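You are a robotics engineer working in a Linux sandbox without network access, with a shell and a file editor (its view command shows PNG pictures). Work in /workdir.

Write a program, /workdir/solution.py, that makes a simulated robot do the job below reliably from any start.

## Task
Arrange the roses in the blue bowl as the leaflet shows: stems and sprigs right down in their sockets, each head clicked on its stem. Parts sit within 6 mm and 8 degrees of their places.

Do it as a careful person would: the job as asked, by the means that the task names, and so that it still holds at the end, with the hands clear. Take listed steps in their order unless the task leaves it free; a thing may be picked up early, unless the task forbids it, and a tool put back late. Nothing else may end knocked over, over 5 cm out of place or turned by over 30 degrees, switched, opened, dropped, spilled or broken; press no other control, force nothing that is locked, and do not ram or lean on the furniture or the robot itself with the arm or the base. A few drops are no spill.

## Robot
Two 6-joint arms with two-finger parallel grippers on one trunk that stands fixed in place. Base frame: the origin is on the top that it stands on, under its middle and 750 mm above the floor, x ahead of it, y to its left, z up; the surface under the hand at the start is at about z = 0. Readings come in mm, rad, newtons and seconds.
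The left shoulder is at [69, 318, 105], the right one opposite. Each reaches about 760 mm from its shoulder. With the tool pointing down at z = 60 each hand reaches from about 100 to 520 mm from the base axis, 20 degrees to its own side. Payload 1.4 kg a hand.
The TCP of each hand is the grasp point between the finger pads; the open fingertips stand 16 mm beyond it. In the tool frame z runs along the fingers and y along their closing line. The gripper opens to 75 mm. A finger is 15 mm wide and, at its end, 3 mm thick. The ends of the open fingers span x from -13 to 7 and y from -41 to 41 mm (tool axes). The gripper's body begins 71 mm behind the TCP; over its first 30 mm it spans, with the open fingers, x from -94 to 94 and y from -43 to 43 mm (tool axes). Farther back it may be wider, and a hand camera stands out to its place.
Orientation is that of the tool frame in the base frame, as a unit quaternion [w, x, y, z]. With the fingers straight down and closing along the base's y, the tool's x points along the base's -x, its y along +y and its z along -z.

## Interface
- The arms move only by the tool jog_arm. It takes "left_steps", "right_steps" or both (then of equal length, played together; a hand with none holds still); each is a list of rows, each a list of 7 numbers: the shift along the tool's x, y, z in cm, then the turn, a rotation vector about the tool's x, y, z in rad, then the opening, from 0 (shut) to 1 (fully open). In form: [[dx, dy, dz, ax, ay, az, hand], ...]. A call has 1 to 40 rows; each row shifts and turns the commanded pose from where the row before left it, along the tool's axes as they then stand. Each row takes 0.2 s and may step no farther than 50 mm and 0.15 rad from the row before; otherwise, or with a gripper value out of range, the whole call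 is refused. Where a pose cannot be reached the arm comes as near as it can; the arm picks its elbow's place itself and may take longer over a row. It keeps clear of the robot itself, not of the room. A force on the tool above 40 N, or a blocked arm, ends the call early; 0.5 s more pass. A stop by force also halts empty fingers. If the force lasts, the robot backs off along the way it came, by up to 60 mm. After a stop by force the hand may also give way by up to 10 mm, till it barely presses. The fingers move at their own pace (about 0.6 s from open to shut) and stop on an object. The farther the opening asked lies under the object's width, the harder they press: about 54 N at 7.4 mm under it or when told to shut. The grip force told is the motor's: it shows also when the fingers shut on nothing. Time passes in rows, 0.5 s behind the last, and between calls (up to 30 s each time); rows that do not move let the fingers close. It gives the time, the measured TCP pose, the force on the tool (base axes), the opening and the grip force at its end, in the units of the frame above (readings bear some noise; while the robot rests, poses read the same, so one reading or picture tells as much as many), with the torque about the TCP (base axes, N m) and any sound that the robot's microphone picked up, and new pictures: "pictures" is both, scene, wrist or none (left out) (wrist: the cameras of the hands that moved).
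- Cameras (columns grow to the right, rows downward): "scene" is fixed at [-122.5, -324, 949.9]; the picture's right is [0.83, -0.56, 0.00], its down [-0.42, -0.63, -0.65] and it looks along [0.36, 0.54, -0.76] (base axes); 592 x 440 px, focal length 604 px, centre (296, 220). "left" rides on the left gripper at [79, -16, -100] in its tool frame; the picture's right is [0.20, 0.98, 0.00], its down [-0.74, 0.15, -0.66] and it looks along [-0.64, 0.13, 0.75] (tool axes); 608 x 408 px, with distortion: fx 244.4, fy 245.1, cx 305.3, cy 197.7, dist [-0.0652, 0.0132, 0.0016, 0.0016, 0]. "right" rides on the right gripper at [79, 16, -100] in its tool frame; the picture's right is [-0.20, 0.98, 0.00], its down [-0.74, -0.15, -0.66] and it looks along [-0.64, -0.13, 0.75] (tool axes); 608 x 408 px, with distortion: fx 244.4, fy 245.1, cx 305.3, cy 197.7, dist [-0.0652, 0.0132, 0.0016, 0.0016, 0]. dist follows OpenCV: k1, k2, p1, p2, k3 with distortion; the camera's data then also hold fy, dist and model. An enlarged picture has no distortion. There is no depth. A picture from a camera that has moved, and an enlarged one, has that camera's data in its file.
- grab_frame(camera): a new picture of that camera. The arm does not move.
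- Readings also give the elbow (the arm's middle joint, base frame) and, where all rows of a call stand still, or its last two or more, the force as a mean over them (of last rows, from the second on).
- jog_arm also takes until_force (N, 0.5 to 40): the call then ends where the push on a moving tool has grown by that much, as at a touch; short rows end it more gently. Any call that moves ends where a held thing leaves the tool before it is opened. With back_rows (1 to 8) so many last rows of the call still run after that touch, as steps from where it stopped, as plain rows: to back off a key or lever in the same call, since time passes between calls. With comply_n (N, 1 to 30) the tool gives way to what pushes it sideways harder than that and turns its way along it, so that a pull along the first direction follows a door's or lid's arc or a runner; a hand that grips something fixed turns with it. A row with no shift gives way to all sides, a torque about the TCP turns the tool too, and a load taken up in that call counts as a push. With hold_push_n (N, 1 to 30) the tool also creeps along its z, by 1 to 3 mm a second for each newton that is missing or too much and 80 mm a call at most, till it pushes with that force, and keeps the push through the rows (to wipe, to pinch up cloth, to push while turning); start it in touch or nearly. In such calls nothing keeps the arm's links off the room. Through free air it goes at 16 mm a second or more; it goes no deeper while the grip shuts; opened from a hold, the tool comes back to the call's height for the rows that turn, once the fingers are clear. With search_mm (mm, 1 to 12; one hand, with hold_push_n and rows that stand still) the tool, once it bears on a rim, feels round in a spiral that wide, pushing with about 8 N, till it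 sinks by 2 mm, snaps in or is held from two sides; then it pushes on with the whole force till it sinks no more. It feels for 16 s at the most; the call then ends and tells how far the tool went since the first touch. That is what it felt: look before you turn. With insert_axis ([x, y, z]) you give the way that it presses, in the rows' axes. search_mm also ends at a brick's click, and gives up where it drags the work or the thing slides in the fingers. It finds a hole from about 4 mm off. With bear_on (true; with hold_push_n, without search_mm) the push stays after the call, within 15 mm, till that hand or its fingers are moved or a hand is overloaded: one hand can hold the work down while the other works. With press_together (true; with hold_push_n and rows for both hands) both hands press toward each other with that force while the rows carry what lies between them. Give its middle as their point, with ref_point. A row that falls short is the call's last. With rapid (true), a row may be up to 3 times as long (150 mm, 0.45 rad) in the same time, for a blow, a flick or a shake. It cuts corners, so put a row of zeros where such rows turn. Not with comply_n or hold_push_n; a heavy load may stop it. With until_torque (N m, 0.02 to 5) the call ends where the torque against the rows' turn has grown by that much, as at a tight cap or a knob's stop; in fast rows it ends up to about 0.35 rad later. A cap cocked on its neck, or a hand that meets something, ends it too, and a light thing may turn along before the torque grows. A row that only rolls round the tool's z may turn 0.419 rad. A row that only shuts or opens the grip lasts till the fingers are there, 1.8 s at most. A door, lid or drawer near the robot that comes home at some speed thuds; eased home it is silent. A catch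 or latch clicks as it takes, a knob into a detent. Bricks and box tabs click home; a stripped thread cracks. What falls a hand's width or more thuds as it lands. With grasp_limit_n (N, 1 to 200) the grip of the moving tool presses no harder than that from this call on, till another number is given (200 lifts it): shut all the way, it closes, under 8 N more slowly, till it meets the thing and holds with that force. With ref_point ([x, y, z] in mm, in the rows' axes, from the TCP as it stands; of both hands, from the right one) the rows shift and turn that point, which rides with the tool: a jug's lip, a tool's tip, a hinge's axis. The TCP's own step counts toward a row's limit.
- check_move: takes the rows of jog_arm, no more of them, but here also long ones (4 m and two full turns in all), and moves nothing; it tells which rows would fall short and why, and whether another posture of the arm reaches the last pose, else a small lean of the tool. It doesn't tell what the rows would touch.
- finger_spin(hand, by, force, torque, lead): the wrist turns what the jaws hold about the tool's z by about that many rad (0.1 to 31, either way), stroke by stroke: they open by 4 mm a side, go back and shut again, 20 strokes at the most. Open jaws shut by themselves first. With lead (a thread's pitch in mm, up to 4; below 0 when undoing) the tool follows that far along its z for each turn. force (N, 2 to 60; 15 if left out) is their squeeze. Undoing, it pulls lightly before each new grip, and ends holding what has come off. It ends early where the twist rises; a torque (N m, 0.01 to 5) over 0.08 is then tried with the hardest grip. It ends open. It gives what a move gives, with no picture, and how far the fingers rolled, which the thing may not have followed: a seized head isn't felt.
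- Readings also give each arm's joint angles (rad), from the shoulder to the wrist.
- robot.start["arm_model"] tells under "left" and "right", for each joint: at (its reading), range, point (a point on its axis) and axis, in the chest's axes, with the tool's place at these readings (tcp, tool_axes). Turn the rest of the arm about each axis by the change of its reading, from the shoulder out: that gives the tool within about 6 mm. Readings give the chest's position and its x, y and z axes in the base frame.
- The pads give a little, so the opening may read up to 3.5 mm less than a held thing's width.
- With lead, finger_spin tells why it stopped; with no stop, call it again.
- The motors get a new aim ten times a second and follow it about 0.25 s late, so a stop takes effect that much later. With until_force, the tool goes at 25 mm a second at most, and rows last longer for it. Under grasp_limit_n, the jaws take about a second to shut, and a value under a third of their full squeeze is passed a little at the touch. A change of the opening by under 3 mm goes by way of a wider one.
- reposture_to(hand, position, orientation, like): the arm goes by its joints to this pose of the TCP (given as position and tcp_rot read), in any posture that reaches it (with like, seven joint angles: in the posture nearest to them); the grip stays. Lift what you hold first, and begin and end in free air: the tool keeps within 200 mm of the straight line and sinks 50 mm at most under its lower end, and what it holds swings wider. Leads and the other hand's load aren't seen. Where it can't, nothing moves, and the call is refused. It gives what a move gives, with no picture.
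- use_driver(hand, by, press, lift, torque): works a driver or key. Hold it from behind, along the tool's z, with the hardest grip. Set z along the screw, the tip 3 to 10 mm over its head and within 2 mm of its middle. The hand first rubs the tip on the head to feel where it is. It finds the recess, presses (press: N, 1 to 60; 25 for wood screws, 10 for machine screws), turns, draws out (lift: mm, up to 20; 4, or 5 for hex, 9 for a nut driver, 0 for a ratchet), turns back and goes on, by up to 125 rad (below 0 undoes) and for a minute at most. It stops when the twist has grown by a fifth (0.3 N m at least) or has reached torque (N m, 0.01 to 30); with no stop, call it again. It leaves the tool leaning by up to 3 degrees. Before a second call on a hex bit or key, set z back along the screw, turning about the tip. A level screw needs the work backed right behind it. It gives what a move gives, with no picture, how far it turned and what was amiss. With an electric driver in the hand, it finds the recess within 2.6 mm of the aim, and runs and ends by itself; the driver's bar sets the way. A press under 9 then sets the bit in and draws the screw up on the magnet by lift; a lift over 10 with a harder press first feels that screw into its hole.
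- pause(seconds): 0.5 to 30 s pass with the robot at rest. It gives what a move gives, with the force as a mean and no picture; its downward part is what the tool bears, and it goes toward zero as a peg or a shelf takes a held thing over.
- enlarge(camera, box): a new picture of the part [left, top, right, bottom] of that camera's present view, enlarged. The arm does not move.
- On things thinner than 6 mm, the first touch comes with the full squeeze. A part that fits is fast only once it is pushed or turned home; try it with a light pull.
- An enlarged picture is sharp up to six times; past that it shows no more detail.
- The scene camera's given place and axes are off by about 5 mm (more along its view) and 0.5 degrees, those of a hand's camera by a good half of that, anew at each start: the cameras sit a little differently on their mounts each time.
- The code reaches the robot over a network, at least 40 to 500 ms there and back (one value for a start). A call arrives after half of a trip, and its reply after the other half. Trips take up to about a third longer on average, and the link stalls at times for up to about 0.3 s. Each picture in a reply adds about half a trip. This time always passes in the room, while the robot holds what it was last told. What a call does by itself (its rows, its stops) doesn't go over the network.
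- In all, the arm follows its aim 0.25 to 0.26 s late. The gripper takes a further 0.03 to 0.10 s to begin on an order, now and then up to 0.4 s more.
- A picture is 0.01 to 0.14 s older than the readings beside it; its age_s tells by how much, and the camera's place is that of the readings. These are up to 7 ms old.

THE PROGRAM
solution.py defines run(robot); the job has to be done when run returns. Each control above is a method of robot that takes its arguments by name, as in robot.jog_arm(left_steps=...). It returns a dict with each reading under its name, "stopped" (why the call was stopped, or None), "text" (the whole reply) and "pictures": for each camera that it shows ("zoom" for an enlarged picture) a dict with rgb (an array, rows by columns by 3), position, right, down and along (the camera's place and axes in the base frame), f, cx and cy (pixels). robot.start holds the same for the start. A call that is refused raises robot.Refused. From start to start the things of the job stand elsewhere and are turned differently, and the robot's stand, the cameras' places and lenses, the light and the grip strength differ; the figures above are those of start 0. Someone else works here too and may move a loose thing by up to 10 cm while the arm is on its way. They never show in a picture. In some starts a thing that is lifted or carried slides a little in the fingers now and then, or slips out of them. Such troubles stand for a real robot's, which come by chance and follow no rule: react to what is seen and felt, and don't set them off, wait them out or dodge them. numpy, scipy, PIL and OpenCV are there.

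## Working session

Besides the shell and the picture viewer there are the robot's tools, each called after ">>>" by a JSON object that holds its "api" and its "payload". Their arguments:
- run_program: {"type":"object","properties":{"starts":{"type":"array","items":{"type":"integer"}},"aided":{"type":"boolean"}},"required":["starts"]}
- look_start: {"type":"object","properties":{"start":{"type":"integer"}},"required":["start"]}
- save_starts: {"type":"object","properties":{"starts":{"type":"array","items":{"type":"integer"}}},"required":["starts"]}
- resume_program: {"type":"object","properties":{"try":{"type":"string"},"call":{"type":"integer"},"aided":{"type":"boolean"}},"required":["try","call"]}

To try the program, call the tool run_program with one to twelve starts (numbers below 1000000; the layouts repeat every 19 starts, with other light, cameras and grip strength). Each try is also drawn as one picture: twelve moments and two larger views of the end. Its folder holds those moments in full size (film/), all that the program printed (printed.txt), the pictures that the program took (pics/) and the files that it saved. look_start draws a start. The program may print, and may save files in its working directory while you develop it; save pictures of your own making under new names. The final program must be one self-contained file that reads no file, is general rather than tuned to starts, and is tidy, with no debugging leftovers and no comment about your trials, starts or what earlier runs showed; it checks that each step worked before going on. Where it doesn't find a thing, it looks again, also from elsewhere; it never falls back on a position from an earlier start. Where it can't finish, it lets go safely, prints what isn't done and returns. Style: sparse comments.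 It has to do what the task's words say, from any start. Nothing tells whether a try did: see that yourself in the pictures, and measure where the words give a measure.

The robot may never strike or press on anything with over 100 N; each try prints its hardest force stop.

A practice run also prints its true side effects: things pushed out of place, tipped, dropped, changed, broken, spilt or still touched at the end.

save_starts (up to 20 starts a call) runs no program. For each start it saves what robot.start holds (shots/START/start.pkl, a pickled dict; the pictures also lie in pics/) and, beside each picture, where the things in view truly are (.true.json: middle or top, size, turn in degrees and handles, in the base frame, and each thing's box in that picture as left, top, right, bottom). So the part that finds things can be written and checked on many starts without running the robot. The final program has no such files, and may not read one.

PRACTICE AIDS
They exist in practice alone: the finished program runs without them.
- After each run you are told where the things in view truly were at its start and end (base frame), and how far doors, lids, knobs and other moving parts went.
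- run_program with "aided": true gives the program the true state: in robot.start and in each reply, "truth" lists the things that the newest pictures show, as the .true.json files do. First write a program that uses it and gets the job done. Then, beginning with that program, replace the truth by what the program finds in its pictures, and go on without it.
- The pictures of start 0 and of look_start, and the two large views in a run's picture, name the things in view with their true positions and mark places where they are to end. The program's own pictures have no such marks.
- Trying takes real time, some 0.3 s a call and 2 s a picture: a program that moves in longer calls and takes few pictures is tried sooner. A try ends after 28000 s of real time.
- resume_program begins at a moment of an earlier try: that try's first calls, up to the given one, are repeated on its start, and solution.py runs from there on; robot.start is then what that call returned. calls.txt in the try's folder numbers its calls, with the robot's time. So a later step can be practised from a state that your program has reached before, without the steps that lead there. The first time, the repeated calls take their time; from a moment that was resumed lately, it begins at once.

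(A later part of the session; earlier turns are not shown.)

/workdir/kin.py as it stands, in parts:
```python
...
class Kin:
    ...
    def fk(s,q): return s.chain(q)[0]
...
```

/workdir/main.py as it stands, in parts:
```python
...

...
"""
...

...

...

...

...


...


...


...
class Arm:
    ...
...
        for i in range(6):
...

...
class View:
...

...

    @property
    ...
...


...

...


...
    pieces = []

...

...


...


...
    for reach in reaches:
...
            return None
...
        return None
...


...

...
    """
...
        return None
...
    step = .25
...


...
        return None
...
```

>>> {"api": "run_program", "payload": {"starts": [0,1]}}

```text
start 0: the program ran to its end; ended at 100 s after 63 calls; force stops 0; side effects: none; picture: runs/005_start0/film.png
truly, at the start (base frame, mm): rose stem middle [242.0, 361.0, 69.0], turned -90.0 degrees; rose stem middle [294.0, 361.0, 69.0], turned -90.0 degrees; green sprig middle [497.0, 292.0, 68.0], turned -90.0 degrees; rose stem middle [346.0, 361.0, 69.0], turned -90.0 degrees; rose stem middle [398.0, 361.0, 69.0], turned -90.0 degrees; green sprig middle [427.0, 301.0, 68.0], turned -93.0 degrees; rose stem middle [450.0, 361.0, 69.0], turned -90.0 degrees; rose stem middle [502.0, 361.0, 69.0], turned -90.0 degrees; green sprig middle [422.0, 126.0, 68.0], turned -90.0 degrees; red rose head middle [146.0, 67.0, 22.0], turned -57.0 degrees; white rose head middle [330.0, 54.0, 30.0], turned -50.0 degrees; red rose head middle [496.0, 54.0, 30.0], turned -10.0 degrees; white rose head middle [413.0, 54.0, 30.0], turned 30.0 degrees; red rose head middle [496.0, 137.0, 30.0], turned 70.0 degrees; white rose head middle [484.0, 233.0, 30.0], turned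 68.0 degrees; red cloth napkin middle [305.0, 558.0, 20.0], its own corners [[343.0, 545.0, 1.0], [339.0, 443.0, 1.0], [367.0, 500.0, 24.0], [301.0, 664.0, 1.0]], 20% lying open
truly, at the end (base frame, mm): rose stem middle [242.0, 361.0, 69.0], turned -90.0 degrees; rose stem middle [294.0, 361.0, 69.0], turned -90.0 degrees; green sprig middle [497.0, 292.0, 68.0], turned -90.0 degrees; rose stem middle [346.0, 361.0, 69.0], turned -90.0 degrees; rose stem middle [398.0, 361.0, 69.0], turned -90.0 degrees; green sprig middle [427.0, 301.0, 68.0], turned -93.0 degrees; rose stem middle [450.0, 361.0, 69.0], turned -90.0 degrees; rose stem middle [502.0, 361.0, 69.0], turned -90.0 degrees; green sprig middle [422.0, 126.0, 68.0], turned -90.0 degrees; red rose head middle [146.0, 67.0, 22.0], turned -57.0 degrees; white rose head middle [330.0, 54.0, 30.0], turned -50.0 degrees; red rose head middle [496.0, 54.0, 30.0], turned -10.0 degrees; white rose head middle [413.0, 54.0, 30.0], turned 30.0 degrees; red rose head middle [496.0, 137.0, 30.0], turned 70.0 degrees; white rose head middle [484.0, 233.0, 30.0], turned 68.0 degrees; blue rose bowl middle [317.0, 206.0, 53.0], turned -90.0 degrees

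start 1: the program ran to its end; ended at 114 s after 63 calls; force stops 0; side effects: none; picture: runs/005_start1/film.png
truly, at the start (base frame, mm): rose stem middle [242.0, 411.0, 69.0], turned -90.0 degrees; rose stem middle [294.0, 411.0, 69.0], turned -90.0 degrees; green sprig middle [497.0, 342.0, 68.0], turned -90.0 degrees; rose stem middle [346.0, 411.0, 69.0], turned -90.0 degrees; rose stem middle [398.0, 411.0, 69.0], turned -90.0 degrees; green sprig middle [427.0, 349.0, 68.0], turned -90.0 degrees; rose stem middle [450.0, 411.0, 69.0], turned -90.0 degrees; rose stem middle [502.0, 411.0, 69.0], turned -90.0 degrees; green sprig middle [422.0, 176.0, 68.0], turned -90.0 degrees; red rose head middle [156.0, 151.0, 22.0], turned 162.0 degrees; white rose head middle [330.0, 104.0, 30.0], turned -50.0 degrees; red rose head middle [496.0, 104.0, 30.0], turned -10.0 degrees; white rose head middle [413.0, 104.0, 30.0], turned 30.0 degrees; red rose head middle [496.0, 187.0, 30.0], turned 70.0 degrees; white rose head middle [482.0, 285.0, 30.0], turned 11.0 degrees; red cloth napkin middle [305.0, 608.0, 20.0], its own corners [[343.0, 595.0, 1.0], [339.0, 493.0, 1.0], [367.0, 550.0, 24.0], [301.0, 714.0, 1.0]], 20% lying open
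truly, at the end (base frame, mm): rose stem middle [242.0, 411.0, 69.0], turned -90.0 degrees; rose stem middle [294.0, 411.0, 69.0], turned -90.0 degrees; green sprig middle [497.0, 342.0, 68.0], turned -90.0 degrees; rose stem middle [346.0, 411.0, 69.0], turned -90.0 degrees; green sprig middle [427.0, 349.0, 68.0], turned -90.0 degrees; green sprig middle [422.0, 176.0, 68.0], turned -90.0 degrees; red rose head middle [156.0, 151.0, 22.0], turned 162.0 degrees; white rose head middle [330.0, 104.0, 30.0], turned -50.0 degrees; red rose head middle [496.0, 104.0, 30.0], turned -10.0 degrees; white rose head middle [413.0, 104.0, 30.0], turned 30.0 degrees; red rose head middle [496.0, 187.0, 30.0], turned 70.0 degrees; white rose head middle [482.0, 285.0, 30.0], turned 11.0 degrees; blue rose bowl middle [317.0, 256.0, 53.0], turned -90.0 degrees; grey work board middle [372.0, 256.0, 17.0], turned -90.0 degrees; green tea tray middle [372.0, -84.0, 10.0], turned -90.0 degrees; tea tray leaflet middle [641.0, -139.0, 133.0], turned -90.0 degrees
```

```bash
cd /workdir; python3 - <<'EOF'
import pickle,numpy as np
from dev import *
np.set_printoptions(precision=1)
k=Kin(pickle.load(open('shots/0/start.pkl','rb')),'left')
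for s in (0,1):
    out=pickle.load(open(f'runs/005_start{s}/log.pkl','rb')); g={}
    for tag,qs,q,Tt,c,f in out:
        e=Tt[:3,3]-k.fk(qs[-1])[:3,3]
        if tag in('ramp','s') : print(tag,(qs[-1]-out[0][1][-1])[0].round(3),(q-qs[-1])*1000,e,f)
        else: g.setdefault(tag,[]).append(np.r_[(q-qs[-1])*1000,e])
    for t,v in g.items(): print(t,'mean',np.mean(v,0),'sd',np.std(v,0))
EOF
```

```text
s 0.0 [-0.3 -2.8  7.3  2.3 -1.4  2.4] [-1.7  0.3 -1.3] [-1.2, 0.0, -1.8]
ramp 0.002 [-2.3 -1.8  3.3  0.3 -4.4  0.4] [-1.2  0.1 -1. ] [-1.1, 0.1, -1.4]
ramp 0.004 [-2.3 -3.8  1.3 -1.7 -5.4 -1.6] [-0.4  0.2  0.4] [-0.8, 1.8, -0.9]
ramp 0.006 [-6.3 -1.8 -0.7 -1.7 -7.4 -3.6] [0.4 0.5 0.8] [-0.4, -0.9, -0.1]
ramp 0.008 [-5.3 -2.8 -0.7 -3.7 -7.4 -3.6] [ 0.9 -0.2  1.4] [3.2, 0.2, 2.8]
ramp 0.01 [ -8.3  -2.8  -0.7  -5.7 -12.4  -7.6] [1.1 0.5 1.7] [1.1, -0.3, 2.7]
ramp 0.012 [-5.3 -0.8 -2.7 -0.7 -6.4 -0.6] [0.6 0.2 1.5] [-0.3, 1.3, 0.6]
ramp 0.014 [-5.3 -2.8  0.3 -2.7 -9.4 -4.6] [0.5 0.2 1.2] [3.5, -0.7, 4.9]
ramp 0.016 [ -7.3  -4.8  -1.7  -4.7 -11.4  -6.6] [1.1 0.2 2.3] [-0.1, -0.2, 1.5]
ramp 0.014 [-4.3 -2.8 -1.7  1.3 -9.4 -2.6] [-0.3 -0.   0.8] [0.4, 0.0, 0.4]
ramp 0.012 [-0.3  0.2  0.3 -0.7 -2.4 -2.6] [-0.2 -0.2 -0.1] [-0.1, 1.0, -1.0]
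ramp 0.01 [-3.3  2.2  0.3 -0.7 -5.4 -2.6] [ 0.2  0.3 -1.1] [0.1, -1.8, -0.6]
ramp 0.008 [ 0.7  4.2 -0.7  3.3 -0.4  1.4] [-0.6 -0.2 -1.1] [0.5, 0.4, -4.8]
ramp 0.006 [-1.3  6.2 -2.7  5.3 -0.4  3.4] [-0.2  0.5 -1.3] [-0.8, -0.3, -0.7]
ramp 0.004 [-1.3  3.2 -0.7  0.3  0.6  5.4] [ 0.2  0.1 -0.5] [-4.2, 1.0, -6.1]
ramp 0.002 [-2.3  3.2  0.3  2.3 -1.4 -3.6] [ 0.1  0.7 -1.3] [0.9, -0.7, 0.7]
ramp 0.0 [-0.3  5.2 -1.7  4.3  2.6  0.4] [-0.3  0.4 -1.5] [-0.5, 0.1, -1.9]
ramp 0.002 [ 0.7  2.2 -1.7  4.3  2.6 -3.6] [ 0.   0.4 -0.1] [-3.6, 1.8, -5.2]
ramp 0.004 [-4.3 -1.8  1.3  0.3 -3.4 -5.6] [-0.2  1.3 -0.3] [-4.2, -0.6, -4.6]
ramp 0.006 [-3.3 -3.8  1.3 -3.7 -1.4 -5.6] [0.1 0.6 0.9] [1.8, -0.3, 1.2]
ramp 0.008 [-6.3 -3.8  1.3  0.3 -5.4 -9.6] [0.  1.3 1. ] [1.5, -2.3, 4.1]
ramp 0.01 [-5.3 -2.8 -2.7 -1.7 -2.4 -4.6] [0.7 0.9 1.6] [0.2, 1.1, -0.4]
ramp 0.012 [-3.3 -4.8 -2.7 -2.7 -6.4 -6.6] [0.9 0.5 2. ] [0.7, 0.1, 1.2]
ramp 0.014 [-5.3  2.2 -3.7  1.3 -6.4 -8.6] [0.4 0.7 0.7] [-1.6, 0.8, -0.2]
ramp 0.016 [-2.3  0.2 -5.7  0.3 -4.4  0.4] [ 1.  -0.6  1.5] [0.1, 1.2, -0.6]
('d', 0.012, 6) mean [-0.6  0.7  2.1 -1.8 -1.1 -1.7  0.3  0.1 -0.6] sd [2.  2.4 2.6 1.9 2.2 1.6 0.4 0.4 0.4]
('d', 0.02, 10) mean [-2.7 -0.4  2.9 -1.1 -1.6 -2.2 -0.   0.8 -0.8] sd [1.  1.1 1.9 1.7 1.2 1.  0.2 0.2 0.5]
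('d', 0, 1) mean [-2.4 -2.9  1.8  1.4 -2.5 -4.7 -0.5  0.8  0.3] sd [2.1 2.9 2.  2.8 2.6 1.  0.9 0.5 1.2]
('d', 0, 5) mean [-2.  -2.6  5.   0.9 -2.  -2.8 -1.   0.7 -0.9] sd [1.5 1.9 2.9 2.2 1.9 2.2 0.5 0.5 1.2]
('slow', 0.01, 6) mean [-3.6 -0.8  4.7 -1.8 -2.2 -2.4  0.1  0.9 -1. ] sd [1.8 2.7 3.2 2.3 3.2 2.7 0.4 0.3 0.4]
s 0.0 [-0.6 -4.4  2.5  2.5  2.4  4.1] [-1.1  1.1 -0.1] [-0.6, 0.3, 0.2]
ramp 0.002 [-0.6  2.6 -0.5  4.5  3.4  2.1] [-0.3  1.3 -0.3] [-2.8, 2.2, -4.3]
ramp 0.004 [ 0.4 -1.4  0.5  0.5  0.4  1.1] [-0.   0.1 -0.1] [0.9, 0.7, 0.2]
ramp 0.006 [-1.6  1.6 -3.5  2.5 -0.6 -0.9] [ 0.3  0.3 -0. ] [1.3, 1.2, 0.2]
ramp 0.008 [-3.6 -0.4 -5.5  0.5 -2.6 -2.9] [0.9 0.5 1.3] [2.3, 2.1, 1.1]
ramp 0.01 [-7.6 -2.4 -5.5 -1.5 -7.6 -4.9] [1.2 0.7 2.1] [3.2, -1.1, 3.2]
ramp 0.012 [-3.6 -4.4  1.5 -3.5 -7.6 -4.9] [0.5 0.2 0.6] [-1.0, 1.6, 1.8]
ramp 0.014 [-5.6 -2.4  1.5 -5.5 -8.6 -6.9] [0.9 0.1 0.8] [3.6, -0.9, 4.5]
ramp 0.016 [-2.6 -4.4 -0.5 -6.5 -1.6 -1.9] [ 1.3 -0.2  1.9] [-0.5, 0.5, -1.0]
ramp 0.014 [-0.6 -2.4  1.5 -2.5  0.4  0.1] [0.4 0.1 0.4] [-1.5, 1.0, -1.1]
ramp 0.012 [-0.6  2.6 -2.5 -0.5  2.4  0.1] [ 0.7  0.1 -0.3] [-1.4, -0.3, -2.5]
ramp 0.01 [ 3.4  1.6  3.5 -1.5  4.4  4.1] [-0.  -0.5 -1.3] [-1.6, 0.0, -2.7]
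ramp 0.008 [3.4 3.6 1.5 0.5 6.4 4.1] [-0.1  0.1 -1.5] [-0.7, -0.6, -0.7]
ramp 0.006 [7.4 3.6 0.5 2.5 8.4 3.1] [-0.5 -0.4 -1.3] [2.7, -0.6, 2.2]
ramp 0.004 [5.4 7.6 0.5 4.5 8.4 3.1] [-0.6  0.  -2.4] [-1.0, -1.0, -1.4]
ramp 0.002 [0.4 3.6 0.5 2.5 2.4 7.1] [-0.7 -0.1 -1.7] [0.2, -0.3, -1.2]
ramp 0.0 [-0.6  0.6  2.5  1.5 -1.6 -1.9] [-0.4  0.4 -1.2] [0.7, -1.1, 1.5]
ramp 0.002 [ 0.4 -1.4  0.5 -0.5 -1.6 -1.9] [-0.3 -0.   0.2] [0.7, -0.2, 0.5]
ramp 0.004 [ 0.4  1.6 -2.5  0.5 -3.6 -3.9] [ 0.1 -0.2  0.4] [1.2, 0.5, 1.3]
ramp 0.006 [-3.6 -1.4 -1.5 -1.5 -5.6 -5.9] [0.5 0.4 0.9] [0.8, -0.2, 1.5]
ramp 0.008 [-1.6 -2.4 -3.5  0.5 -3.6  3.1] [ 0.5 -0.2  1.4] [-0.1, 0.3, 1.1]
ramp 0.01 [-5.6 -2.4 -0.5 -1.5 -7.6 -0.9] [0.3 0.1 0.9] [0.2, 0.6, 1.7]
ramp 0.012 [-3.6 -2.4 -0.5 -3.5 -2.6 -2.9] [0.8 0.4 1.2] [-0.3, 0.3, 0.1]
ramp 0.014 [-2.6 -1.4  1.5 -2.5 -2.6  0.1] [ 0.5  0.1 -0.1] [-2.9, 2.9, -4.6]
ramp 0.016 [-4.6 -3.4  0.5 -2.5 -6.6 -3.9] [0.6 0.5 0.9] [-0.5, 0.4, 0.5]
('d', 0.012, 6) mean [-1.7  0.1  1.7 -1.7 -0.2 -1.8  0.1  0.4 -0.3] sd [1.  0.8 1.6 1.1 1.6 1.7 0.3 0.3 0.3]
('d', 0.02, 10) mean [-2.4 -1.7  3.  -0.5 -1.5 -1.1 -0.2  0.6 -0.4] sd [1.2 1.4 1.6 1.6 2.1 1.2 0.3 0.3 0.3]
('d', 0, 1) mean [-3.4 -1.5  1.8  2.4 -1.9 -5.3 -0.6  1.2 -0.1] sd [1.2 2.9 2.8 3.3 1.6 2.1 0.8 0.4 1. ]
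('d', 0, 5) mean [-2.5 -2.4  1.4  2.2 -3.6 -2.7 -0.8  0.7  0.1] sd [1.7 2.9 1.8 2.3 1.8 2.9 0.5 0.7 1.1]
('slow', 0.01, 6) mean [-3.6 -0.4  3.7 -1.  -3.8 -4.2 -0.1  1.  -0.8] sd [1.8 1.9 1.4 1.5 2.8 1.2 0.3 0.3 0.2]
```

```bash
cd /workdir; mkdir -p src; cat > src/a_base.py <<'EOF'
"""Arranges the roses in the blue bowl. The left hand works; the right hand's camera watches from the side.

Lengths are in mm. A part is a line: its foot and the unit axis from its foot to its top.
"""
from collections import namedtuple
from functools import cached_property

import cv2
import numpy as np
from scipy.ndimage import gaussian_filter1d, map_coordinates, maximum_filter
from scipy.optimize import least_squares
from scipy.spatial.transform import Rotation

cv2.setNumThreads(1)
norm = np.linalg.norm
DEG = np.pi / 180
EX, EY, UP = np.eye(3)


class Trouble(Exception):
    pass


# ---------------------------------------------------------------- geometry

def vec(*x):
    return np.array(x, float)


def unit(v):
    return v / (norm(v, axis=-1, keepdims=True) + 1e-12)


def dot(a, b):
    return np.sum(a * b, axis=-1)


def across(v, axis):
    return v - dot(v, axis)[..., None] * axis


def angle(a, b):
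    return np.arccos(np.clip(dot(unit(a), unit(b)), -1, 1))


def normals(axis):
    u = unit(np.cross(axis, UP if abs(axis[2]) < .9 else EX))
    return u, np.cross(axis, u)


def rot(w):
    w = np.asarray(w, float)
    return Rotation.from_rotvec(w.reshape(-1, 3)).as_matrix().reshape(w.shape + (3,))


def rotvec(R):
    return Rotation.from_matrix(R.reshape(-1, 3, 3)).as_rotvec().reshape(R.shape[:-1])


def turn_onto(a, b):
    return unit(np.cross(a, b)) * angle(a, b)


def frame(R=np.eye(3), p=np.zeros(3)):
    T = np.zeros(np.broadcast_shapes(np.shape(R)[:-2], np.shape(p)[:-1]) + (4, 4))
    T[..., :3, :3], T[..., :3, 3], T[..., 3, 3] = R, p, 1
    return T


def inverse(T):
    R = np.swapaxes(T[..., :3, :3], -1, -2)
    return frame(R, -(R @ T[..., :3, 3:])[..., 0])


def apply(T, p):
    return p @ T[:3, :3].T + T[:3, 3]


def screw(shift, turn=np.zeros(3), pivot=np.zeros(3)):
    R = rot(turn)
    return frame(R, pivot - R @ pivot + shift)


def heading(a):
    return np.stack([np.cos(a), np.sin(a), 0 * a], -1)


class Line(namedtuple('Line', 'foot axis')):
    def at(self, s):
        return self.foot + np.multiply.outer(s, self.axis)

    def moved(self, T):
        return Line(apply(T, self.foot), T[:3, :3] @ self.axis)

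    def slid(self, s):
        return Line(self.at(s), self.axis)

    def gap(self, p):
        return norm(across(p - self.foot, self.axis), axis=-1)


def capsule(a, b, radius):
    return np.r_[a, b, radius]


def capsule_gaps(points, capsules):
    """Distances from points (..., 3) to the skins of capsules (n, 7), as (..., n)."""
    a, u = capsules[:, :3], capsules[:, 3:6] - capsules[:, :3]
    uu = dot(u, u) + 1e-9
    along = points @ u.T - dot(a, u)
    t = np.clip(along / uu, 0, 1)
    square = dot(points, points)[..., None] - 2 * points @ a.T + dot(a, a) - 2 * t * along + t * t * uu
    return np.sqrt(np.maximum(square, 0)) - capsules[:, 6]


def screened(points, eye, capsules):
    """Which of the capsules stand between the eye and each point, as (points, capsules)."""
    sight = unit(eye - points)[:, None]
    length = norm(capsules[:, 3:6] - capsules[:, :3], axis=1)
    u = unit(capsules[:, 3:6] - capsules[:, :3])
    w = points[:, None] - capsules[:, :3]
    k = dot(sight, u)
    t = np.clip((dot(w, u) - k * dot(w, sight)) / np.maximum(1 - k * k, 1e-6), 0, length)
    near = t[..., None] * u - w
    s = dot(near, sight)
    return (norm(near - s[..., None] * sight, axis=2) < capsules[:, 6]) & (s > 0) & (s < norm(eye - points, axis=1)[:, None])
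EOF
cat > src/b_arm.py <<'EOF'


# ---------------------------------------------------------------- arms

class Arm:
    """One arm. Joint angles count from the square posture; 'true' poses come from a calibration by its camera."""

    JOINTS = [0, 1, 3, 4, 5, 6]
    SQUARE = vec(0, 0, 90, 0, 90, 0) * DEG
    AXES = np.array([UP, EY, EY, EY, -UP, EX])
    # joint zeros, sag of the three pitch joints, shift and turn of the base, shift and turn of the camera
    SPREAD = np.r_[vec(1, 1.2, 1.5, 3, 2, 2.5, .6, .6, .3) * DEG, 8, 8, 4, vec(.4, .4, .8) * DEG, 2, 2, 2, [.35 * DEG] * 3]
    WIGGLE = .012 * vec(1, 1, -1, 1, 1, 1)

    def __init__(self, robot, name):
        self.robot, self.name = robot, name
        model = robot.start['arm_model'][name]
        at, limits, points, axes = (np.array(model[k], float)[self.JOINTS] for k in ('at', 'range', 'point', 'axis'))
        chest = np.array(robot.start['chest position'])
        T, self.pivots, self.sign = np.eye(4), np.zeros((6, 3)), np.ones(6)
        for i in range(6):
            self.pivots[i] = apply(T, points[i] + chest)
            self.sign[i] = np.sign(T[:3, :3] @ axes[i] @ self.AXES[i])
            T = T @ screw(0, unit(axes[i]) * (self.SQUARE[i] - at[i]), points[i] + chest)
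        self.tool = frame(np.array([-UP, EY, EX]).T, apply(T, model['tcp'] + chest))
        self.pivots[:, 1] = self.tool[1, 3] = self.pivots[0, 1]
        self.pivots[4:, 2] = self.pivots[3, 2]
        self.limits = np.sort((limits - self.SQUARE[:, None]) * self.sign[:, None], axis=1)
        self.params, self.fixes, self.finger_fix = np.zeros(len(self.SPREAD)), [], None
        self.read(robot.start)
        self.mount = inverse(self.fk(self.q)) @ picture_pose(robot.start['pictures'][name])
        self.aim, self.opening = self.q.copy(), 75.

    def read(self, reply):
        q = (np.array(reply[self.name + '_joint angles'])[self.JOINTS] - self.SQUARE) * self.sign
        spots = self.fk(q + np.r_[np.zeros((1, 6)), 1e-5 * np.eye(6)])[:, :3, 3]
        self.q = q + np.linalg.pinv((spots[1:] - spots[0]).T / 1e-5) @ (reply[self.name + '_position'] - spots[0])
        self.width = reply[self.name + '_gripper_width']
        self.force = np.array(reply[self.name + '_wrist_force'])

    def links(self, q):
        T, out = np.eye(4), []
        for i, (axis, pivot) in enumerate(zip(self.AXES, self.pivots)):
            K = np.cross(np.eye(3), axis)
            a = q[..., i, None, None]
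            R = np.eye(3) + np.sin(a) * K + (1 - np.cos(a)) * (K @ K)
            T = T @ frame(R, pivot - R @ pivot)
            out.append(T)
        return out

    def fk(self, q):
        return self.links(q)[-1] @ self.tool

    def ik(self, T):
        """Joint angles for tool poses; NaN where the arm is too short."""
        base, shoulder, elbow, wrist, cross = self.pivots[:5]
        D = T @ inverse(self.tool)
        w = D[..., :3, :3] @ cross + D[..., :3, 3] - base
        yaw = np.arctan2(w[..., 1], w[..., 0])
        R = rot(-np.multiply.outer(yaw, UP)) @ D[..., :3, :3]
        pitch = np.arctan2(-R[..., 2, 0], R[..., 0, 0])
        pitch = np.where(pitch < -2, pitch + 2 * np.pi, pitch)
        x = np.hypot(w[..., 0], w[..., 1]) + base[0] - shoulder[0] - (cross - wrist)[0] * np.cos(pitch)
        z = w[..., 2] + base[2] - shoulder[2] + (cross - wrist)[0] * np.sin(pitch)
        upper, fore = norm(elbow - shoulder), norm(wrist - elbow)
        with np.errstate(invalid='ignore'):
            bend = np.arccos((x * x + z * z - upper ** 2 - fore ** 2) / (2 * upper * fore))
        lift = np.arctan2(x, z) - np.arctan2(fore * np.sin(bend), upper + fore * np.cos(bend))
        bend = bend - np.arctan2((wrist - elbow)[0], (wrist - elbow)[2])
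        side = -np.arcsin(np.clip(R[..., 1, 0], -1, 1))
        return np.stack([yaw, lift, bend, pitch - lift - bend, side, np.arctan2(-R[..., 1, 2], R[..., 1, 1])], -1)

    def margin(self, q):
        """How far the joints are from their limits and the elbow from straight, in rad."""
        room = np.minimum(q - self.limits[:, 0], self.limits[:, 1] - q).min(-1)
        return np.nan_to_num(np.minimum(room, q[..., 2] + 1.05), nan=-1)

    def bent(self, q, p):
        slant = np.cumsum(q[..., 1:4], -1)
        lever = np.stack([np.sin(slant[..., 0]), np.cos(slant[..., 1] - .24), np.cos(slant[..., 2])], -1)
        extra = np.zeros(np.broadcast_shapes(q.shape, p[..., :6].shape))
        extra[..., 1:4] = p[..., 6:9] * lever
        return q + p[..., :6] + extra

    def stand(self, p):
        R = rot(p[..., 12:15])
        return frame(R, self.pivots[0] - R @ self.pivots[0] + p[..., 9:12])

    def true_pose(self, q, p=None):
        p = self.params if p is None else p
        return self.stand(p) @ self.fk(self.bent(q, p))

    def true_mount(self, p=None):
        p = self.params if p is None else p
        return self.mount @ frame(rot(p[..., 18:21]), p[..., 15:18])

    def joints_for(self, T):
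        goal = self.ik(inverse(self.stand(self.params)) @ T)
        q = goal - self.params[:6]
        for _ in range(2):
            q = q + goal - self.bent(q, self.params)
        return q

    @property
    def pose(self):
        return self.true_pose(self.q)

    @property
    def camera(self):
        return self.pose @ self.true_mount()

    def learn(self, camera, pivot, covariance):
        """Adds a measured camera pose (covariance of shift and turn about pivot) and fits the calibration anew."""
        self.fixes.append((self.q, camera, pivot, covariance + np.diag(vec(*[.35] * 3, *[.12 * DEG] * 3) ** 2)))
        del self.fixes[10:-30]
        self.calibrate()

    def calibrate(self):
        q, cameras, pivots, covariances = (np.array(x) for x in zip(*self.fixes))
        weights = np.linalg.inv(np.linalg.cholesky(covariances))
        n = len(self.SPREAD)
        for _ in range(3):
            p = self.params + np.r_[np.zeros((1, n)), 1e-3 * np.diag(self.SPREAD)]
            E = self.true_pose(q, p[:, None]) @ self.true_mount(p[:, None]) @ inverse(cameras)
            shift = (E[..., :3, :3] @ pivots[..., None])[..., 0] + E[..., :3, 3] - pivots
            r = (weights @ np.concatenate([shift, rotvec(E[..., :3, :3])], -1)[..., None])[..., 0]
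            r = r / np.sqrt(1 + dot(r[0], r[0]) / 40)[:, None] ** (len(q) > 3)
            r = np.c_[r.reshape(n + 1, -1), p / self.SPREAD]
            if self.finger_fix is not None:
                r = np.c_[r, self.finger_fix(self.true_mount(p))]
            self.params = self.params - np.linalg.lstsq((r[1:] - r[0]).T / 1e-3, r[0], rcond=None)[0] * self.SPREAD

    def play(self, path, **options):
        """Commands joint angles, one set a row."""
        for k in range(0, len(path), 40):
            chunk = np.array(path[k:k + 40])
            T = self.fk(np.r_[[self.aim], chunk])
            D = inverse(T[:-1]) @ T[1:]
            rows = np.c_[D[:, :3, 3] / 10, rotvec(D[:, :3, :3]), np.full(len(D), self.opening / 75)]
            reply = self.robot.jog_arm(**{self.name + '_steps': rows.tolist()}, **options)
            self.read(reply)
            self.aim = chunk[-1]
            if reply['stopped']:
                self.aim = self.q.copy()
                break
        return reply

    def between(self, a, b, pace=1.):
        T = self.fk(a + np.linspace(0, 1, 9)[:, None] * (b - a))
        D = inverse(T[:-1]) @ T[1:]
        size = max(norm(D[:, :3, 3], axis=1).max() / 45, norm(rotvec(D[:, :3, :3]), axis=1).max() / .135)
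        n = int(8 * size / pace) + 1
        return list(a + np.arange(1, n + 1)[:, None] / n * (b - a))

    def wiggle(self, q, rows=6):
        """Rows that shake the joints out of their friction, so that they come to rest on q."""
        return [q + self.WIGGLE * (-1) ** k * (1 - k / rows) for k in range(rows)] + [q]

    def grip(self, opening, **options):
        self.opening = float(np.clip(opening, 0, 75))
        return self.play([self.aim], **options)
EOF
cat > src/c_view.py <<'EOF'


# ---------------------------------------------------------------- pictures

def picture_pose(picture):
    R = Rotation.from_matrix(np.c_[picture['right'], picture['down'], picture['along']]).as_matrix()
    return frame(R, picture['position'])


class View:
    """An undistorted picture with its camera's true pose, and maps of the colours that matter."""

    def __init__(self, picture, pose, gains=1.):
        self.rgb, self.f, self.pose, self.gains = picture['rgb'], picture['f'], pose, gains
        self.centre = vec(picture['cx'], picture['cy']) - .5
        self.size = vec(*self.rgb.shape[1::-1])
        self.screens = np.zeros((0, 7))

    @property
    def eye(self):
        return self.pose[:3, 3]

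    def pixel(self, points, pose=None):
        pose = self.pose if pose is None else pose
        c = (points - pose[:3, 3]) @ pose[:3, :3]
        return self.f * c[..., :2] / np.maximum(c[..., 2:], 1) + self.centre

    def scale(self, points):
        return self.f / np.maximum((points - self.eye) @ self.pose[:3, 2], 1)

    def ray(self, pixels):
        xy = (pixels - self.centre) / self.f
        return unit(xy @ self.pose[:3, :2].T + self.pose[:3, 2])

    def on_level(self, pixels, z):
        d = self.ray(pixels)
        return self.eye + d * ((z - self.eye[2]) / d[..., 2])[..., None]

    def contains(self, pixels, border=2):
        return np.all((pixels > border) & (pixels < self.size - 1 - border), axis=-1)

    def sees(self, points):
        return self.contains(self.pixel(points)) & ~screened(points, self.eye, self.screens).any(1)

    def sample(self, image, pixels):
        return map_coordinates(image, [pixels[..., 1], pixels[..., 0]], order=1, mode='nearest')

    @cached_property
    def planes(self):
        r, g, b = cv2.split(cv2.GaussianBlur(self.rgb.astype(np.float32), (0, 0), .6) * np.float32(self.gains))
        return r, g, b, r + g + b + 30

    @cached_property
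    def red(self):
        r, g, b, total = self.planes
        return np.clip((r - np.maximum(g, b)) / total * 4 - .3, 0, 1)

    @cached_property
    def green(self):
        r, g, b, total = self.planes
        return np.clip((g - np.maximum(r, b)) / total * 7, 0, 1)

    @cached_property
    def blue(self):
        r, g, b, total = self.planes
        return np.clip((b - r) / total * 5 - .2, 0, 1)

    @cached_property
    def white(self):
        r, g, b, total = self.planes
        return np.minimum(np.minimum(r, g), b) / 160

    @cached_property
    def light(self):
        return np.log(self.planes[3])

    @cached_property
    def dark(self):
        return -self.light

    def edges(self, points, outward, tangents, maps, reach, least=.12):
        """Looks along each outline point's normal, reach mm either way, for the fall of its colour map."""
        at = self.pixel(points)
        n = unit((self.pixel(points + .1 * tangents) - at)[:, ::-1] * [1, -1])
        n *= np.sign(dot(n, self.pixel(points + .1 * outward) - at))[:, None]
        span = max(reach * np.median(self.scale(points)), 2)
        step = max(.5, span / 20)
        offsets = np.arange(-span - 3 * step, span + 3.1 * step, step)
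        probes = at[:, None] + offsets[:, None] * n[:, None]
        profile = np.zeros(probes.shape[:2])
        for name in set(maps):
            profile[maps == name] = self.sample(getattr(self, name), probes[maps == name])
        blur = max(.8, span / 8) / step
        fall = -2.5 * blur * gaussian_filter1d(profile, blur, axis=1, order=1, mode='nearest')
        k = np.argmax((fall * np.exp(-.5 * (offsets / span) ** 2))[:, 1:-1], 1) + 1
        a, b, c = (fall[np.arange(len(k)), k + j] for j in (-1, 0, 1))
        d = offsets[k] + step * np.clip((a - c) / (2 * np.minimum(a - 2 * b + c, -1e-9)), -1, 1)
        good = (b > least) & (abs(d) < span) & self.contains(at, span / 2 + 2)
        return at + n * d[:, None], n, good * np.clip(b / .4, 0, 1)


# ---------------------------------------------------------------- the bowl

Socket = namedtuple('Socket', 'colour line radius bore')
BOARD_Z, RIM_Z, RIM_OUT, RIM_IN = 8., 78.6, 62., 57.8
BOWL_MIDDLE = vec(0, 0, 85)


def bowl_sockets():
    """The sockets in the bowl's own frame; each line starts at the mouth and points out of it."""
    rings = (('red', 16.2, 96.8, 12, 6.08, 3.85, 0), ('white', 42., 93.8, 30, 6.45, 4.1, 60), ('green', 44.9, 93.8, 30, 5.15, 3.1, 0))
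    return [Socket(colour, Line(out * spread + z * UP, out * np.sin(lean * DEG) + UP * np.cos(lean * DEG)), radius, bore)
            for colour, spread, z, lean, radius, bore, first in rings for out in heading((first + vec(0, 120, 240)) * DEG)]


SOCKETS = bowl_sockets()
TUBES = np.array([capsule(s.line.at(-2), s.line.at(-40), s.radius + .7) for s in SOCKETS])


def bowl_outline(eye):
    """The visible edges of the bowl, in its own frame: points, outward normals, tangents and colour maps."""
    pieces = []

    def add(points, outward, tangents, colour, keep, tube=-1):
        n = len(points)
        pieces.append([np.broadcast_to(x, (n, 3))[keep] for x in (points, outward, tangents)]
                      + [np.full(n, x)[keep] for x in (colour, tube)])

    def over_rim(points):
        sight = unit(eye - points)
        return norm((points + sight * ((RIM_Z - points[:, 2:]) / sight[:, 2:]))[:, :2], axis=1)

    out = heading(np.arange(0, 360, 4) * DEG)
    along = np.cross(UP, out)
    sight = unit(eye - out * RIM_OUT - RIM_Z * UP)
    add(out * RIM_OUT + RIM_Z * UP, out, along, 'blue', dot(sight, out) < .45 * abs(sight[:, 2]))
    add(out * RIM_IN + RIM_Z * UP, -out, along, 'blue', (dot(sight, out) > 0) & (sight[:, 2] > .1))
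    foot = out * 45.7 + 11.4 * UP
    add(foot, out, along, 'blue', (over_rim(foot) > RIM_OUT + 6) & (dot(eye - foot, out) > 0))
    ring = heading(np.arange(16) * np.pi / 8)[:, :2]
    for i, (colour, line, radius, bore) in enumerate(SOCKETS):
        out = ring @ normals(line.axis)
        along, sight = np.cross(line.axis, out), unit(eye - line.foot)
        top = sight @ line.axis
        add(line.foot + out * radius, out, along, colour, (out @ sight < 0) & (top > -.05), i)
        add(line.foot + out * bore, -out, along, 'light', (out @ sight > 0) & (top > .4), i)
        toward = across(eye - line.foot, line.axis)
        k = min(radius / norm(toward), 1)
        for sign in (1, -1):
            side = sign * np.cross(line.axis, unit(toward)) * np.sqrt(1 - k * k) + unit(toward) * k
            points = line.at(-np.linspace(2, 23, 8)) + side * radius
            add(points, side, line.axis, colour, ((points[:, 2] > RIM_Z) | (over_rim(points) < RIM_IN - 1)) & (top < .95), i)
    points, outward, tangents, maps, tube = (np.concatenate(x) for x in zip(*pieces))
    keep = ~(screened(points, eye, TUBES) & (tube[:, None] != np.arange(9))).any(1)
    return points[keep], outward[keep], tangents[keep], maps[keep]


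def placed_outline(view, bowl):
    points, outward, tangents, maps = bowl_outline(apply(inverse(bowl), view.eye))
    return apply(bowl, points), outward @ bowl[:3, :3].T, tangents @ bowl[:3, :3].T, maps


def match_bowl(view, bowl, reach):
    """The picture shift that lays the bowl's outline best on its colours, and its score."""
    points, outward, _, maps = placed_outline(view, bowl)
    scale = view.scale(apply(bowl, BOWL_MIDDLE))
    grid = np.arange(-reach, reach + .1, 1.5) * scale
    shifts = np.stack(np.meshgrid(grid, grid), -1).reshape(-1, 2)
    score = np.zeros(len(shifts))
    for name, weight in (('red', 1), ('green', 1), ('blue', 1), ('white', .7)):
        image = cv2.GaussianBlur(getattr(view, name), (0, 0), scale)
        for sign in (1, -1):
            at = view.pixel((points - 2 * sign * outward)[maps == name]) + shifts[:, None]
            at = np.clip(at + .5, 0, view.size - 1).astype(int)
            score += sign * weight * image[at[..., 1], at[..., 0]].sum(1)
    return score.max(), shifts[score.argmax()]


def swing_to_bowl(view, bowl, reach):
    """Turns a roughly known camera till the bowl lies where the picture shows it."""
    middle, start, tries = apply(bowl, BOWL_MIDDLE), view.pose, []
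    sight = unit(middle - view.eye)
    for roll in (-.09, -.045, 0, .045, .09):
        for nearer in (-12, 0, 12):
            view.pose = screw(sight * nearer, sight * roll, start[:3, 3]) @ start
            tries.append((*match_bowl(view, bowl, reach), view.pose))
    _, shift, view.pose = max(tries, key=lambda t: t[0])
    at = view.pixel(middle)
    view.pose = screw(0, turn_onto(view.ray(at + shift), view.ray(at)), view.eye) @ view.pose


def register(view, bowl, reaches=(2.5, 1.5, 1), spread=(3, 1.5)):
    """Moves the view's pose till the bowl's edges fit. Gives its covariance about the bowl's middle, or None."""
    middle, start = apply(bowl, BOWL_MIDDLE), view.pose
    prior = np.diag(np.repeat([spread[0], spread[1] * DEG], 3) ** -2.)
    x = np.zeros(6)
    for reach in reaches:
        outline = placed_outline(view, bowl)
        seen = view.sees(outline[0])
        if seen.sum() < 40:
            view.pose = start
            return None
        points, outward, tangents, maps = (a[seen] for a in outline)
        found, n, strength = view.edges(points, outward, tangents, maps, reach)
        scale = view.scale(points)
        for _ in range(3):
            r = np.array([dot(view.pixel(points, screw(y[:3], y[3:], middle) @ start) - found, n) / scale
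                          for y in x + np.r_[np.zeros((1, 6)), 1e-4 * np.eye(6)]])
            J, r = (r[1:] - r[0]).T / 1e-4, r[0]
            w = strength / (1 + (r / (reach / 4)) ** 2) / .6 ** 2
            information = J.T @ (J * w[:, None]) + prior
            x = x - np.linalg.solve(information, J.T @ (w * r) + prior @ x)
        view.pose = screw(x[:3], x[3:], middle) @ start
    fits = (strength > 0) & (abs(r) < np.maximum(.35, .8 / scale))
    if fits.mean() < .5 or fits.sum() < 40:
        view.pose = start
        return None
    return np.linalg.inv(information - .99 * prior)


# ---------------------------------------------------------------- rods

def trace_rod(view, line, radius, span, reach, colour='green', swing=None):
    """Finds a rod near the line, between two distances along it.

    Gives (distance along, side direction, offset that way) for both ends of the part seen, or None.
    """
    s = np.linspace(*span, 25)
    points = line.at(s)
    side = unit(np.cross(line.axis, view.eye - line.foot))
    seen = view.sees(points)
    if seen.sum() < 6:
        return None
    s, points = s[seen], points[seen]
    step = .25
    offsets = np.arange(-reach - radius - 2, reach + radius + 2.01, step)
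    strip = view.sample(getattr(view, colour), view.pixel(points[:, None] + offsets[:, None] * side))
    blur = max(.35, .8 / np.median(view.scale(points))) / step
    slope = 2.5 * blur * gaussian_filter1d(strip, blur, axis=1, order=1, mode='nearest')
    k = int(round(radius / step))
    left, right = np.clip(slope[:, :-2 * k], -.2, .4), np.clip(-slope[:, 2 * k:], -.2, .4)
    ridge, middles = (left + right) / 2 + np.minimum(left, right) / 2, offsets[k:-k]
    u = (s - s.mean()) / (s[-1] - s[0])
    swing = min(2 * reach, (swing or .2) * (s[-1] - s[0]))
    swings = np.arange(-swing, swing + .01, 2 * step)
    index = np.arange(len(middles))[:, None, None] + np.rint(swings[:, None] * u / step).astype(int)
    score = ridge[np.arange(len(s)), np.clip(index, 0, len(middles) - 1)].mean(2)
    liked = score * (1 - .3 * (middles[:, None] / reach) ** 2 - .15 * (swings / swing) ** 2)
    i, j = np.unravel_index(liked.argmax(), liked.shape)
    if score[i, j] < .15:
        return None
    middle = points + np.outer(middles[i] + swings[j] * u, side)
    signs, u2 = np.repeat([1., -1.], len(s)), np.tile(u, 2)
    outward = np.outer(signs, side)
    skin = np.tile(middle, (2, 1)) + outward * radius
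    found, n, strength = view.edges(skin, outward, line.axis, np.full(len(skin), colour), .9)
    at = view.pixel(skin)
    r = dot(found - at, n) / dot(view.pixel(skin + side) - at, n)
    J, x = np.c_[np.ones(len(r)), u2, signs], np.zeros(3)
    for _ in range(4):
        w = strength / (1 + ((r - J @ x) / .2) ** 2)
        x = np.linalg.solve(J.T @ (J * w[:, None]) + np.diag([.1, .05, 1]), J.T @ (w * r))
    if min(w[signs > 0].sum(), w[signs < 0].sum()) < .15 * len(s):
        return None
    return [(s[e], side, middles[i] + x[0] + (swings[j] + x[1]) * u[e]) for e in (0, -1)]


def bend_line(line, marks, pivot, spread, tilt):
    """The likeliest line, given marks (distance along, direction, offset[, error]) and its spreads at the pivot."""
    u, v = normals(line.axis)
    rows, values = list(np.diag([1 / spread, 1 / spread, 1 / tilt, 1 / tilt])), [0] * 4
    for s, side, offset, *error in marks:
        error = error[0] if error else .15
        rows.append(np.kron([1, s - pivot], [side @ u, side @ v]) / error)
        values.append(offset / error)
    a, b, c, d = np.linalg.lstsq(np.array(rows), np.array(values), rcond=None)[0]
    axis = unit(line.axis + c * u + d * v)
    return Line(line.at(pivot) + a * u + b * v - pivot * axis, axis)


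def rod_end(view, line, s, way, reach, colour='green', width=1.):
    """Where, within reach of s, the rod ends in that way (+1 or -1) along the line; None if no end shows."""
    t = s + way * np.arange(-reach - 2, reach + 2.01, .25)
    side = unit(np.cross(line.axis, view.eye - line.foot))
    points = line.at(t)
    if view.sees(points[::4]).mean() < .6:
        return None
    profile = view.sample(getattr(view, colour), view.pixel(points[:, None] + np.outer([-width, 0, width], side))).mean(1)
    fall = -7.5 * gaussian_filter1d(profile, 3, order=1, mode='nearest') * view.contains(view.pixel(points))
    k = np.argmax(fall * (1 - .4 * ((t - s) / (reach + 2)) ** 2))
    return t[k] if fall[k] > .15 and abs(t[k] - s) <= reach else None
EOF
cat > build.sh <<'EOF'
#!/bin/sh
cd /workdir; cat src/[a-z]_*.py > main.py
EOF
chmod +x build.sh; ./build.sh; cat > /tmp/t1.py <<'EOF'
import sys; sys.path.insert(0,'/workdir')
import pickle,time
from main import *
np.set_printoptions(precision=2,suppress=True,linewidth=160)
class R: pass
for s in (0,6):
    B,out,_=pickle.load(open(f'/workdir/runs/004_start{s}/log.pkl','rb')); rb=R(); rb.start=out[0][1]
    bowl=frame(p=vec(B[0],B[1],0)); arms={h:Arm(rb,h) for h in ('left','right')}
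    a=arms['left']; q=np.random.uniform(-.8,.8,(500,6)); print(np.nanmedian(abs(a.ik(a.fk(q))-q).max(1)),a.pivots,a.tool[:3,3],a.limits.T)
    for h,r,zs in out[1:]:
        a=arms[h]; a.read(r); v=View(zs[0],a.camera); p0=v.pose; t=time.time()
        if len(a.fixes)<1: swing_to_bowl(v,bowl,40); c=register(v,bowl,(4,3,2,1.5,1),(20,8))
        else: c=register(v,bowl,(4,2.5,1.5,1))
        E=v.pose@inverse(p0); m=apply(bowl,BOWL_MIDDLE)
        if c is not None: a.learn(v.pose,m,c)
        print(h,apply(E,m)-m,rotvec(E[:3,:3])/DEG,None if c is None else np.sqrt(np.diag(c))/[1,1,1,DEG,DEG,DEG],round(time.time()-t,2))
    for a in arms.values(): print(a.params/a.SPREAD, abs(a.joints_for(a.pose)-a.q).max())
EOF
python3 /tmp/t1.py
```

```text
0.000273566172536599 [[ 59.9  300.    64.  ]
 [ 79.94 300.   104.9 ]
 [ 79.87 300.   368.95]
 [324.88 300.   428.9 ]
 [398.86 300.   428.9 ]
 [434.2  300.   428.9 ]] [565.16 300.   384.88] [[-3.02 -1.54 -1.54 -1.54 -1.54 -2.06]
 [ 2.58  2.06  1.48  1.54  1.54  2.06]]
left [ 5.33 -1.79  3.3 ] [ 0.76 -2.49 -1.04] [0.2  0.07 0.35 0.2  0.2  0.15] 3.66
left [ 0.   -1.22 -0.62] [-0.23  0.1  -0.11] [0.15 0.06 0.26 0.18 0.18 0.14] 0.12
left [-1.15 -0.66  0.37] [-0.11  0.37 -0.29] [0.25 0.09 0.33 0.18 0.19 0.19] 0.12
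left [-0.24  0.3   0.4 ] [ 0.41 -0.13 -0.19] [0.21 0.17 0.35 0.19 0.22 0.19] 0.1
left [ 0.41 -0.19  0.3 ] [-0.33  0.04 -0.04] [0.23 0.12 0.31 0.2  0.19 0.19] 0.1
left [-0.23 -0.1  -0.42] [ 0.03  0.   -0.24] [0.21 0.12 0.47 0.28 0.3  0.22] 0.11
left [-0.89 -0.32 -0.24] [-0.09  0.17  0.13] [0.19 0.1  0.3  0.19 0.2  0.16] 0.14
left [-0.05  0.36  0.  ] [ 0.16 -0.24 -0.03] [0.17 0.08 0.36 0.21 0.24 0.15] 0.09
left [0.2  0.28 0.07] [0.06 0.13 0.12] [0.13 0.13 0.32 0.2  0.23 0.15] 0.08
left [ 0.36  0.28 -0.07] [-0.06 -0.3  -0.23] [0.12 0.08 0.25 0.19 0.18 0.12] 0.11
left [ 0.82 -0.45  0.31] [-0.24  0.09 -0.08] [0.29 0.09 0.22 0.14 0.16 0.16] 0.1
left [-0.  0.  0.] [0. 0. 0.] None 0.09
left [0.1  0.77 0.09] [ 0.13 -0.05  0.18] [0.2  0.08 0.36 0.21 0.2  0.15] 0.09
right [  2.   -27.97 -29.86] [-4.89  0.79  0.43] [0.1  0.47 0.24 0.13 0.12 0.16] 2.71
right [-1.16  0.89 -1.6 ] [-0.19  0.07  0.38] [0.11 0.52 0.18 0.17 0.15 0.18] 0.11
right [-0.03  1.56  0.74] [0.23 0.19 0.05] [0.07 0.43 0.21 0.13 0.11 0.15] 0.12
right [-3.99  1.45 -1.36] [-0.1   0.26  0.3 ] [0.2  0.36 0.22 0.13 0.12 0.16] 0.13
right [-0.57 -0.26 -2.04] [-0.75  0.09  0.21] [0.09 0.27 0.24 0.11 0.12 0.14] 0.13
right [ 0. -0. -0.] [0. 0. 0.] None 0.11
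[-0.13 -0.6   0.24 -0.83 -0.59  0.57  0.12  0.35 -0.06 -1.18 -0.39  0.09 -0.06  0.42 -0.1  -0.63  1.09  0.1   1.58 -0.32  0.1 ] 0.00027357213475512343
[ 0.35  0.92 -0.03  1.34  0.87 -0.7  -0.89 -0.55 -0.44  1.43 -0.52  0.36 -0.81 -0.7   0.28 -0.71  0.47 -1.29  0.14 -1.24 -0.88] 9.78011513845245e-05
5.658097597038836e-05 [[ 59.9  300.    64.1 ]
 [ 79.86 300.   105.  ]
 [ 79.88 300.   369.08]
 [324.88 300.   429.01]
 [398.86 300.   429.01]
 [434.11 300.   429.01]] [565.19 300.   384.98] [[-3.02 -1.54 -1.54 -1.54 -1.54 -2.06]
 [ 2.58  2.06  1.48  1.54  1.54  2.06]]
left [-2.19 -2.8  -2.19] [-0.87 -0.33  2.29] [0.19 0.07 0.32 0.2  0.2  0.15] 3.15
left [ 0.27  0.39 -0.08] [ 0.03 -0.07 -0.05] [0.15 0.06 0.26 0.18 0.19 0.14] 0.12
left [ 0.17 -0.14  0.4 ] [ 0.08  0.2  -0.14] [0.22 0.07 0.29 0.17 0.18 0.16] 0.09
left [-0.25 -1.04  0.52] [ 0.09  0.   -0.07] [0.21 0.17 0.34 0.19 0.21 0.19] 0.11
left [0.87 0.04 0.29] [0.16 0.   0.12] [0.23 0.13 0.31 0.2  0.2  0.2 ] 0.11
left [ 0.59  0.67 -0.17] [ 0.21 -0.26  0.02] [0.18 0.1  0.43 0.26 0.28 0.18] 0.11
left [-0.4  -0.21  0.03] [-0.08  0.11  0.11] [0.2  0.1  0.31 0.19 0.2  0.17] 0.08
left [-0.39 -0.12 -0.52] [ 0.29 -0.12 -0.15] [0.15 0.07 0.33 0.21 0.22 0.13] 0.12
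left [ 0.37  0.01 -0.29] [-0.12 -0.06  0.09] [0.14 0.12 0.31 0.2  0.22 0.14] 0.1
left [ 0.39 -0.16 -0.12] [-0.03 -0.1  -0.32] [0.11 0.08 0.25 0.2  0.19 0.12] 0.14
left [ 0.62 -0.06  2.42] [-0.15 -0.46 -0.02] [0.29 0.08 0.22 0.14 0.15 0.16] 0.13
left [ 0.23 -0.31  0.07] [-0.05  0.02 -0.21] [0.92 0.89 2.37 1.68 0.84 1.3 ] 0.09
left [-0.14  0.07  0.12] [ 0.21 -0.04 -0.05] [0.19 0.07 0.33 0.2  0.2  0.15] 0.11
right [-6.53 18.72 21.27] [ 4.15  2.4  -3.53] [0.16 0.56 0.25 0.14 0.12 0.17] 2.97
right [-2.97  0.19  1.31] [ 0.01 -0.35  0.39] [0.2  0.72 0.2  0.15 0.13 0.18] 0.12
right [-0. -0.  0.] [0. 0. 0.] None 0.1
right [-0. -0.  0.] [0. 0. 0.] None 0.11
right [-0. -0.  0.] [0. 0. 0.] None 0.11
right [-0.67  0.55 -0.58] [-0.4  -0.36  0.28] [0.35 1.12 0.14 0.15 0.15 0.22] 0.09
[ 0.09 -0.27 -0.48 -0.03  0.05 -0.88  0.44  1.34  0.11 -0.31  0.18 -0.56  0.29 -0.61  0.07 -0.23 -0.29  1.2   0.33 -0.04 -0.1 ] 5.630403831491382e-05
[ 0.51 -0.42  0.96 -1.72 -0.48  2.49  1.27  0.32 -0.04 -1.4  -0.35  0.71 -0.37 -0.76  0.41  0.37 -0.43 -0.05  0.97 -0.29  0.01] 5.309494830535444e-05
```

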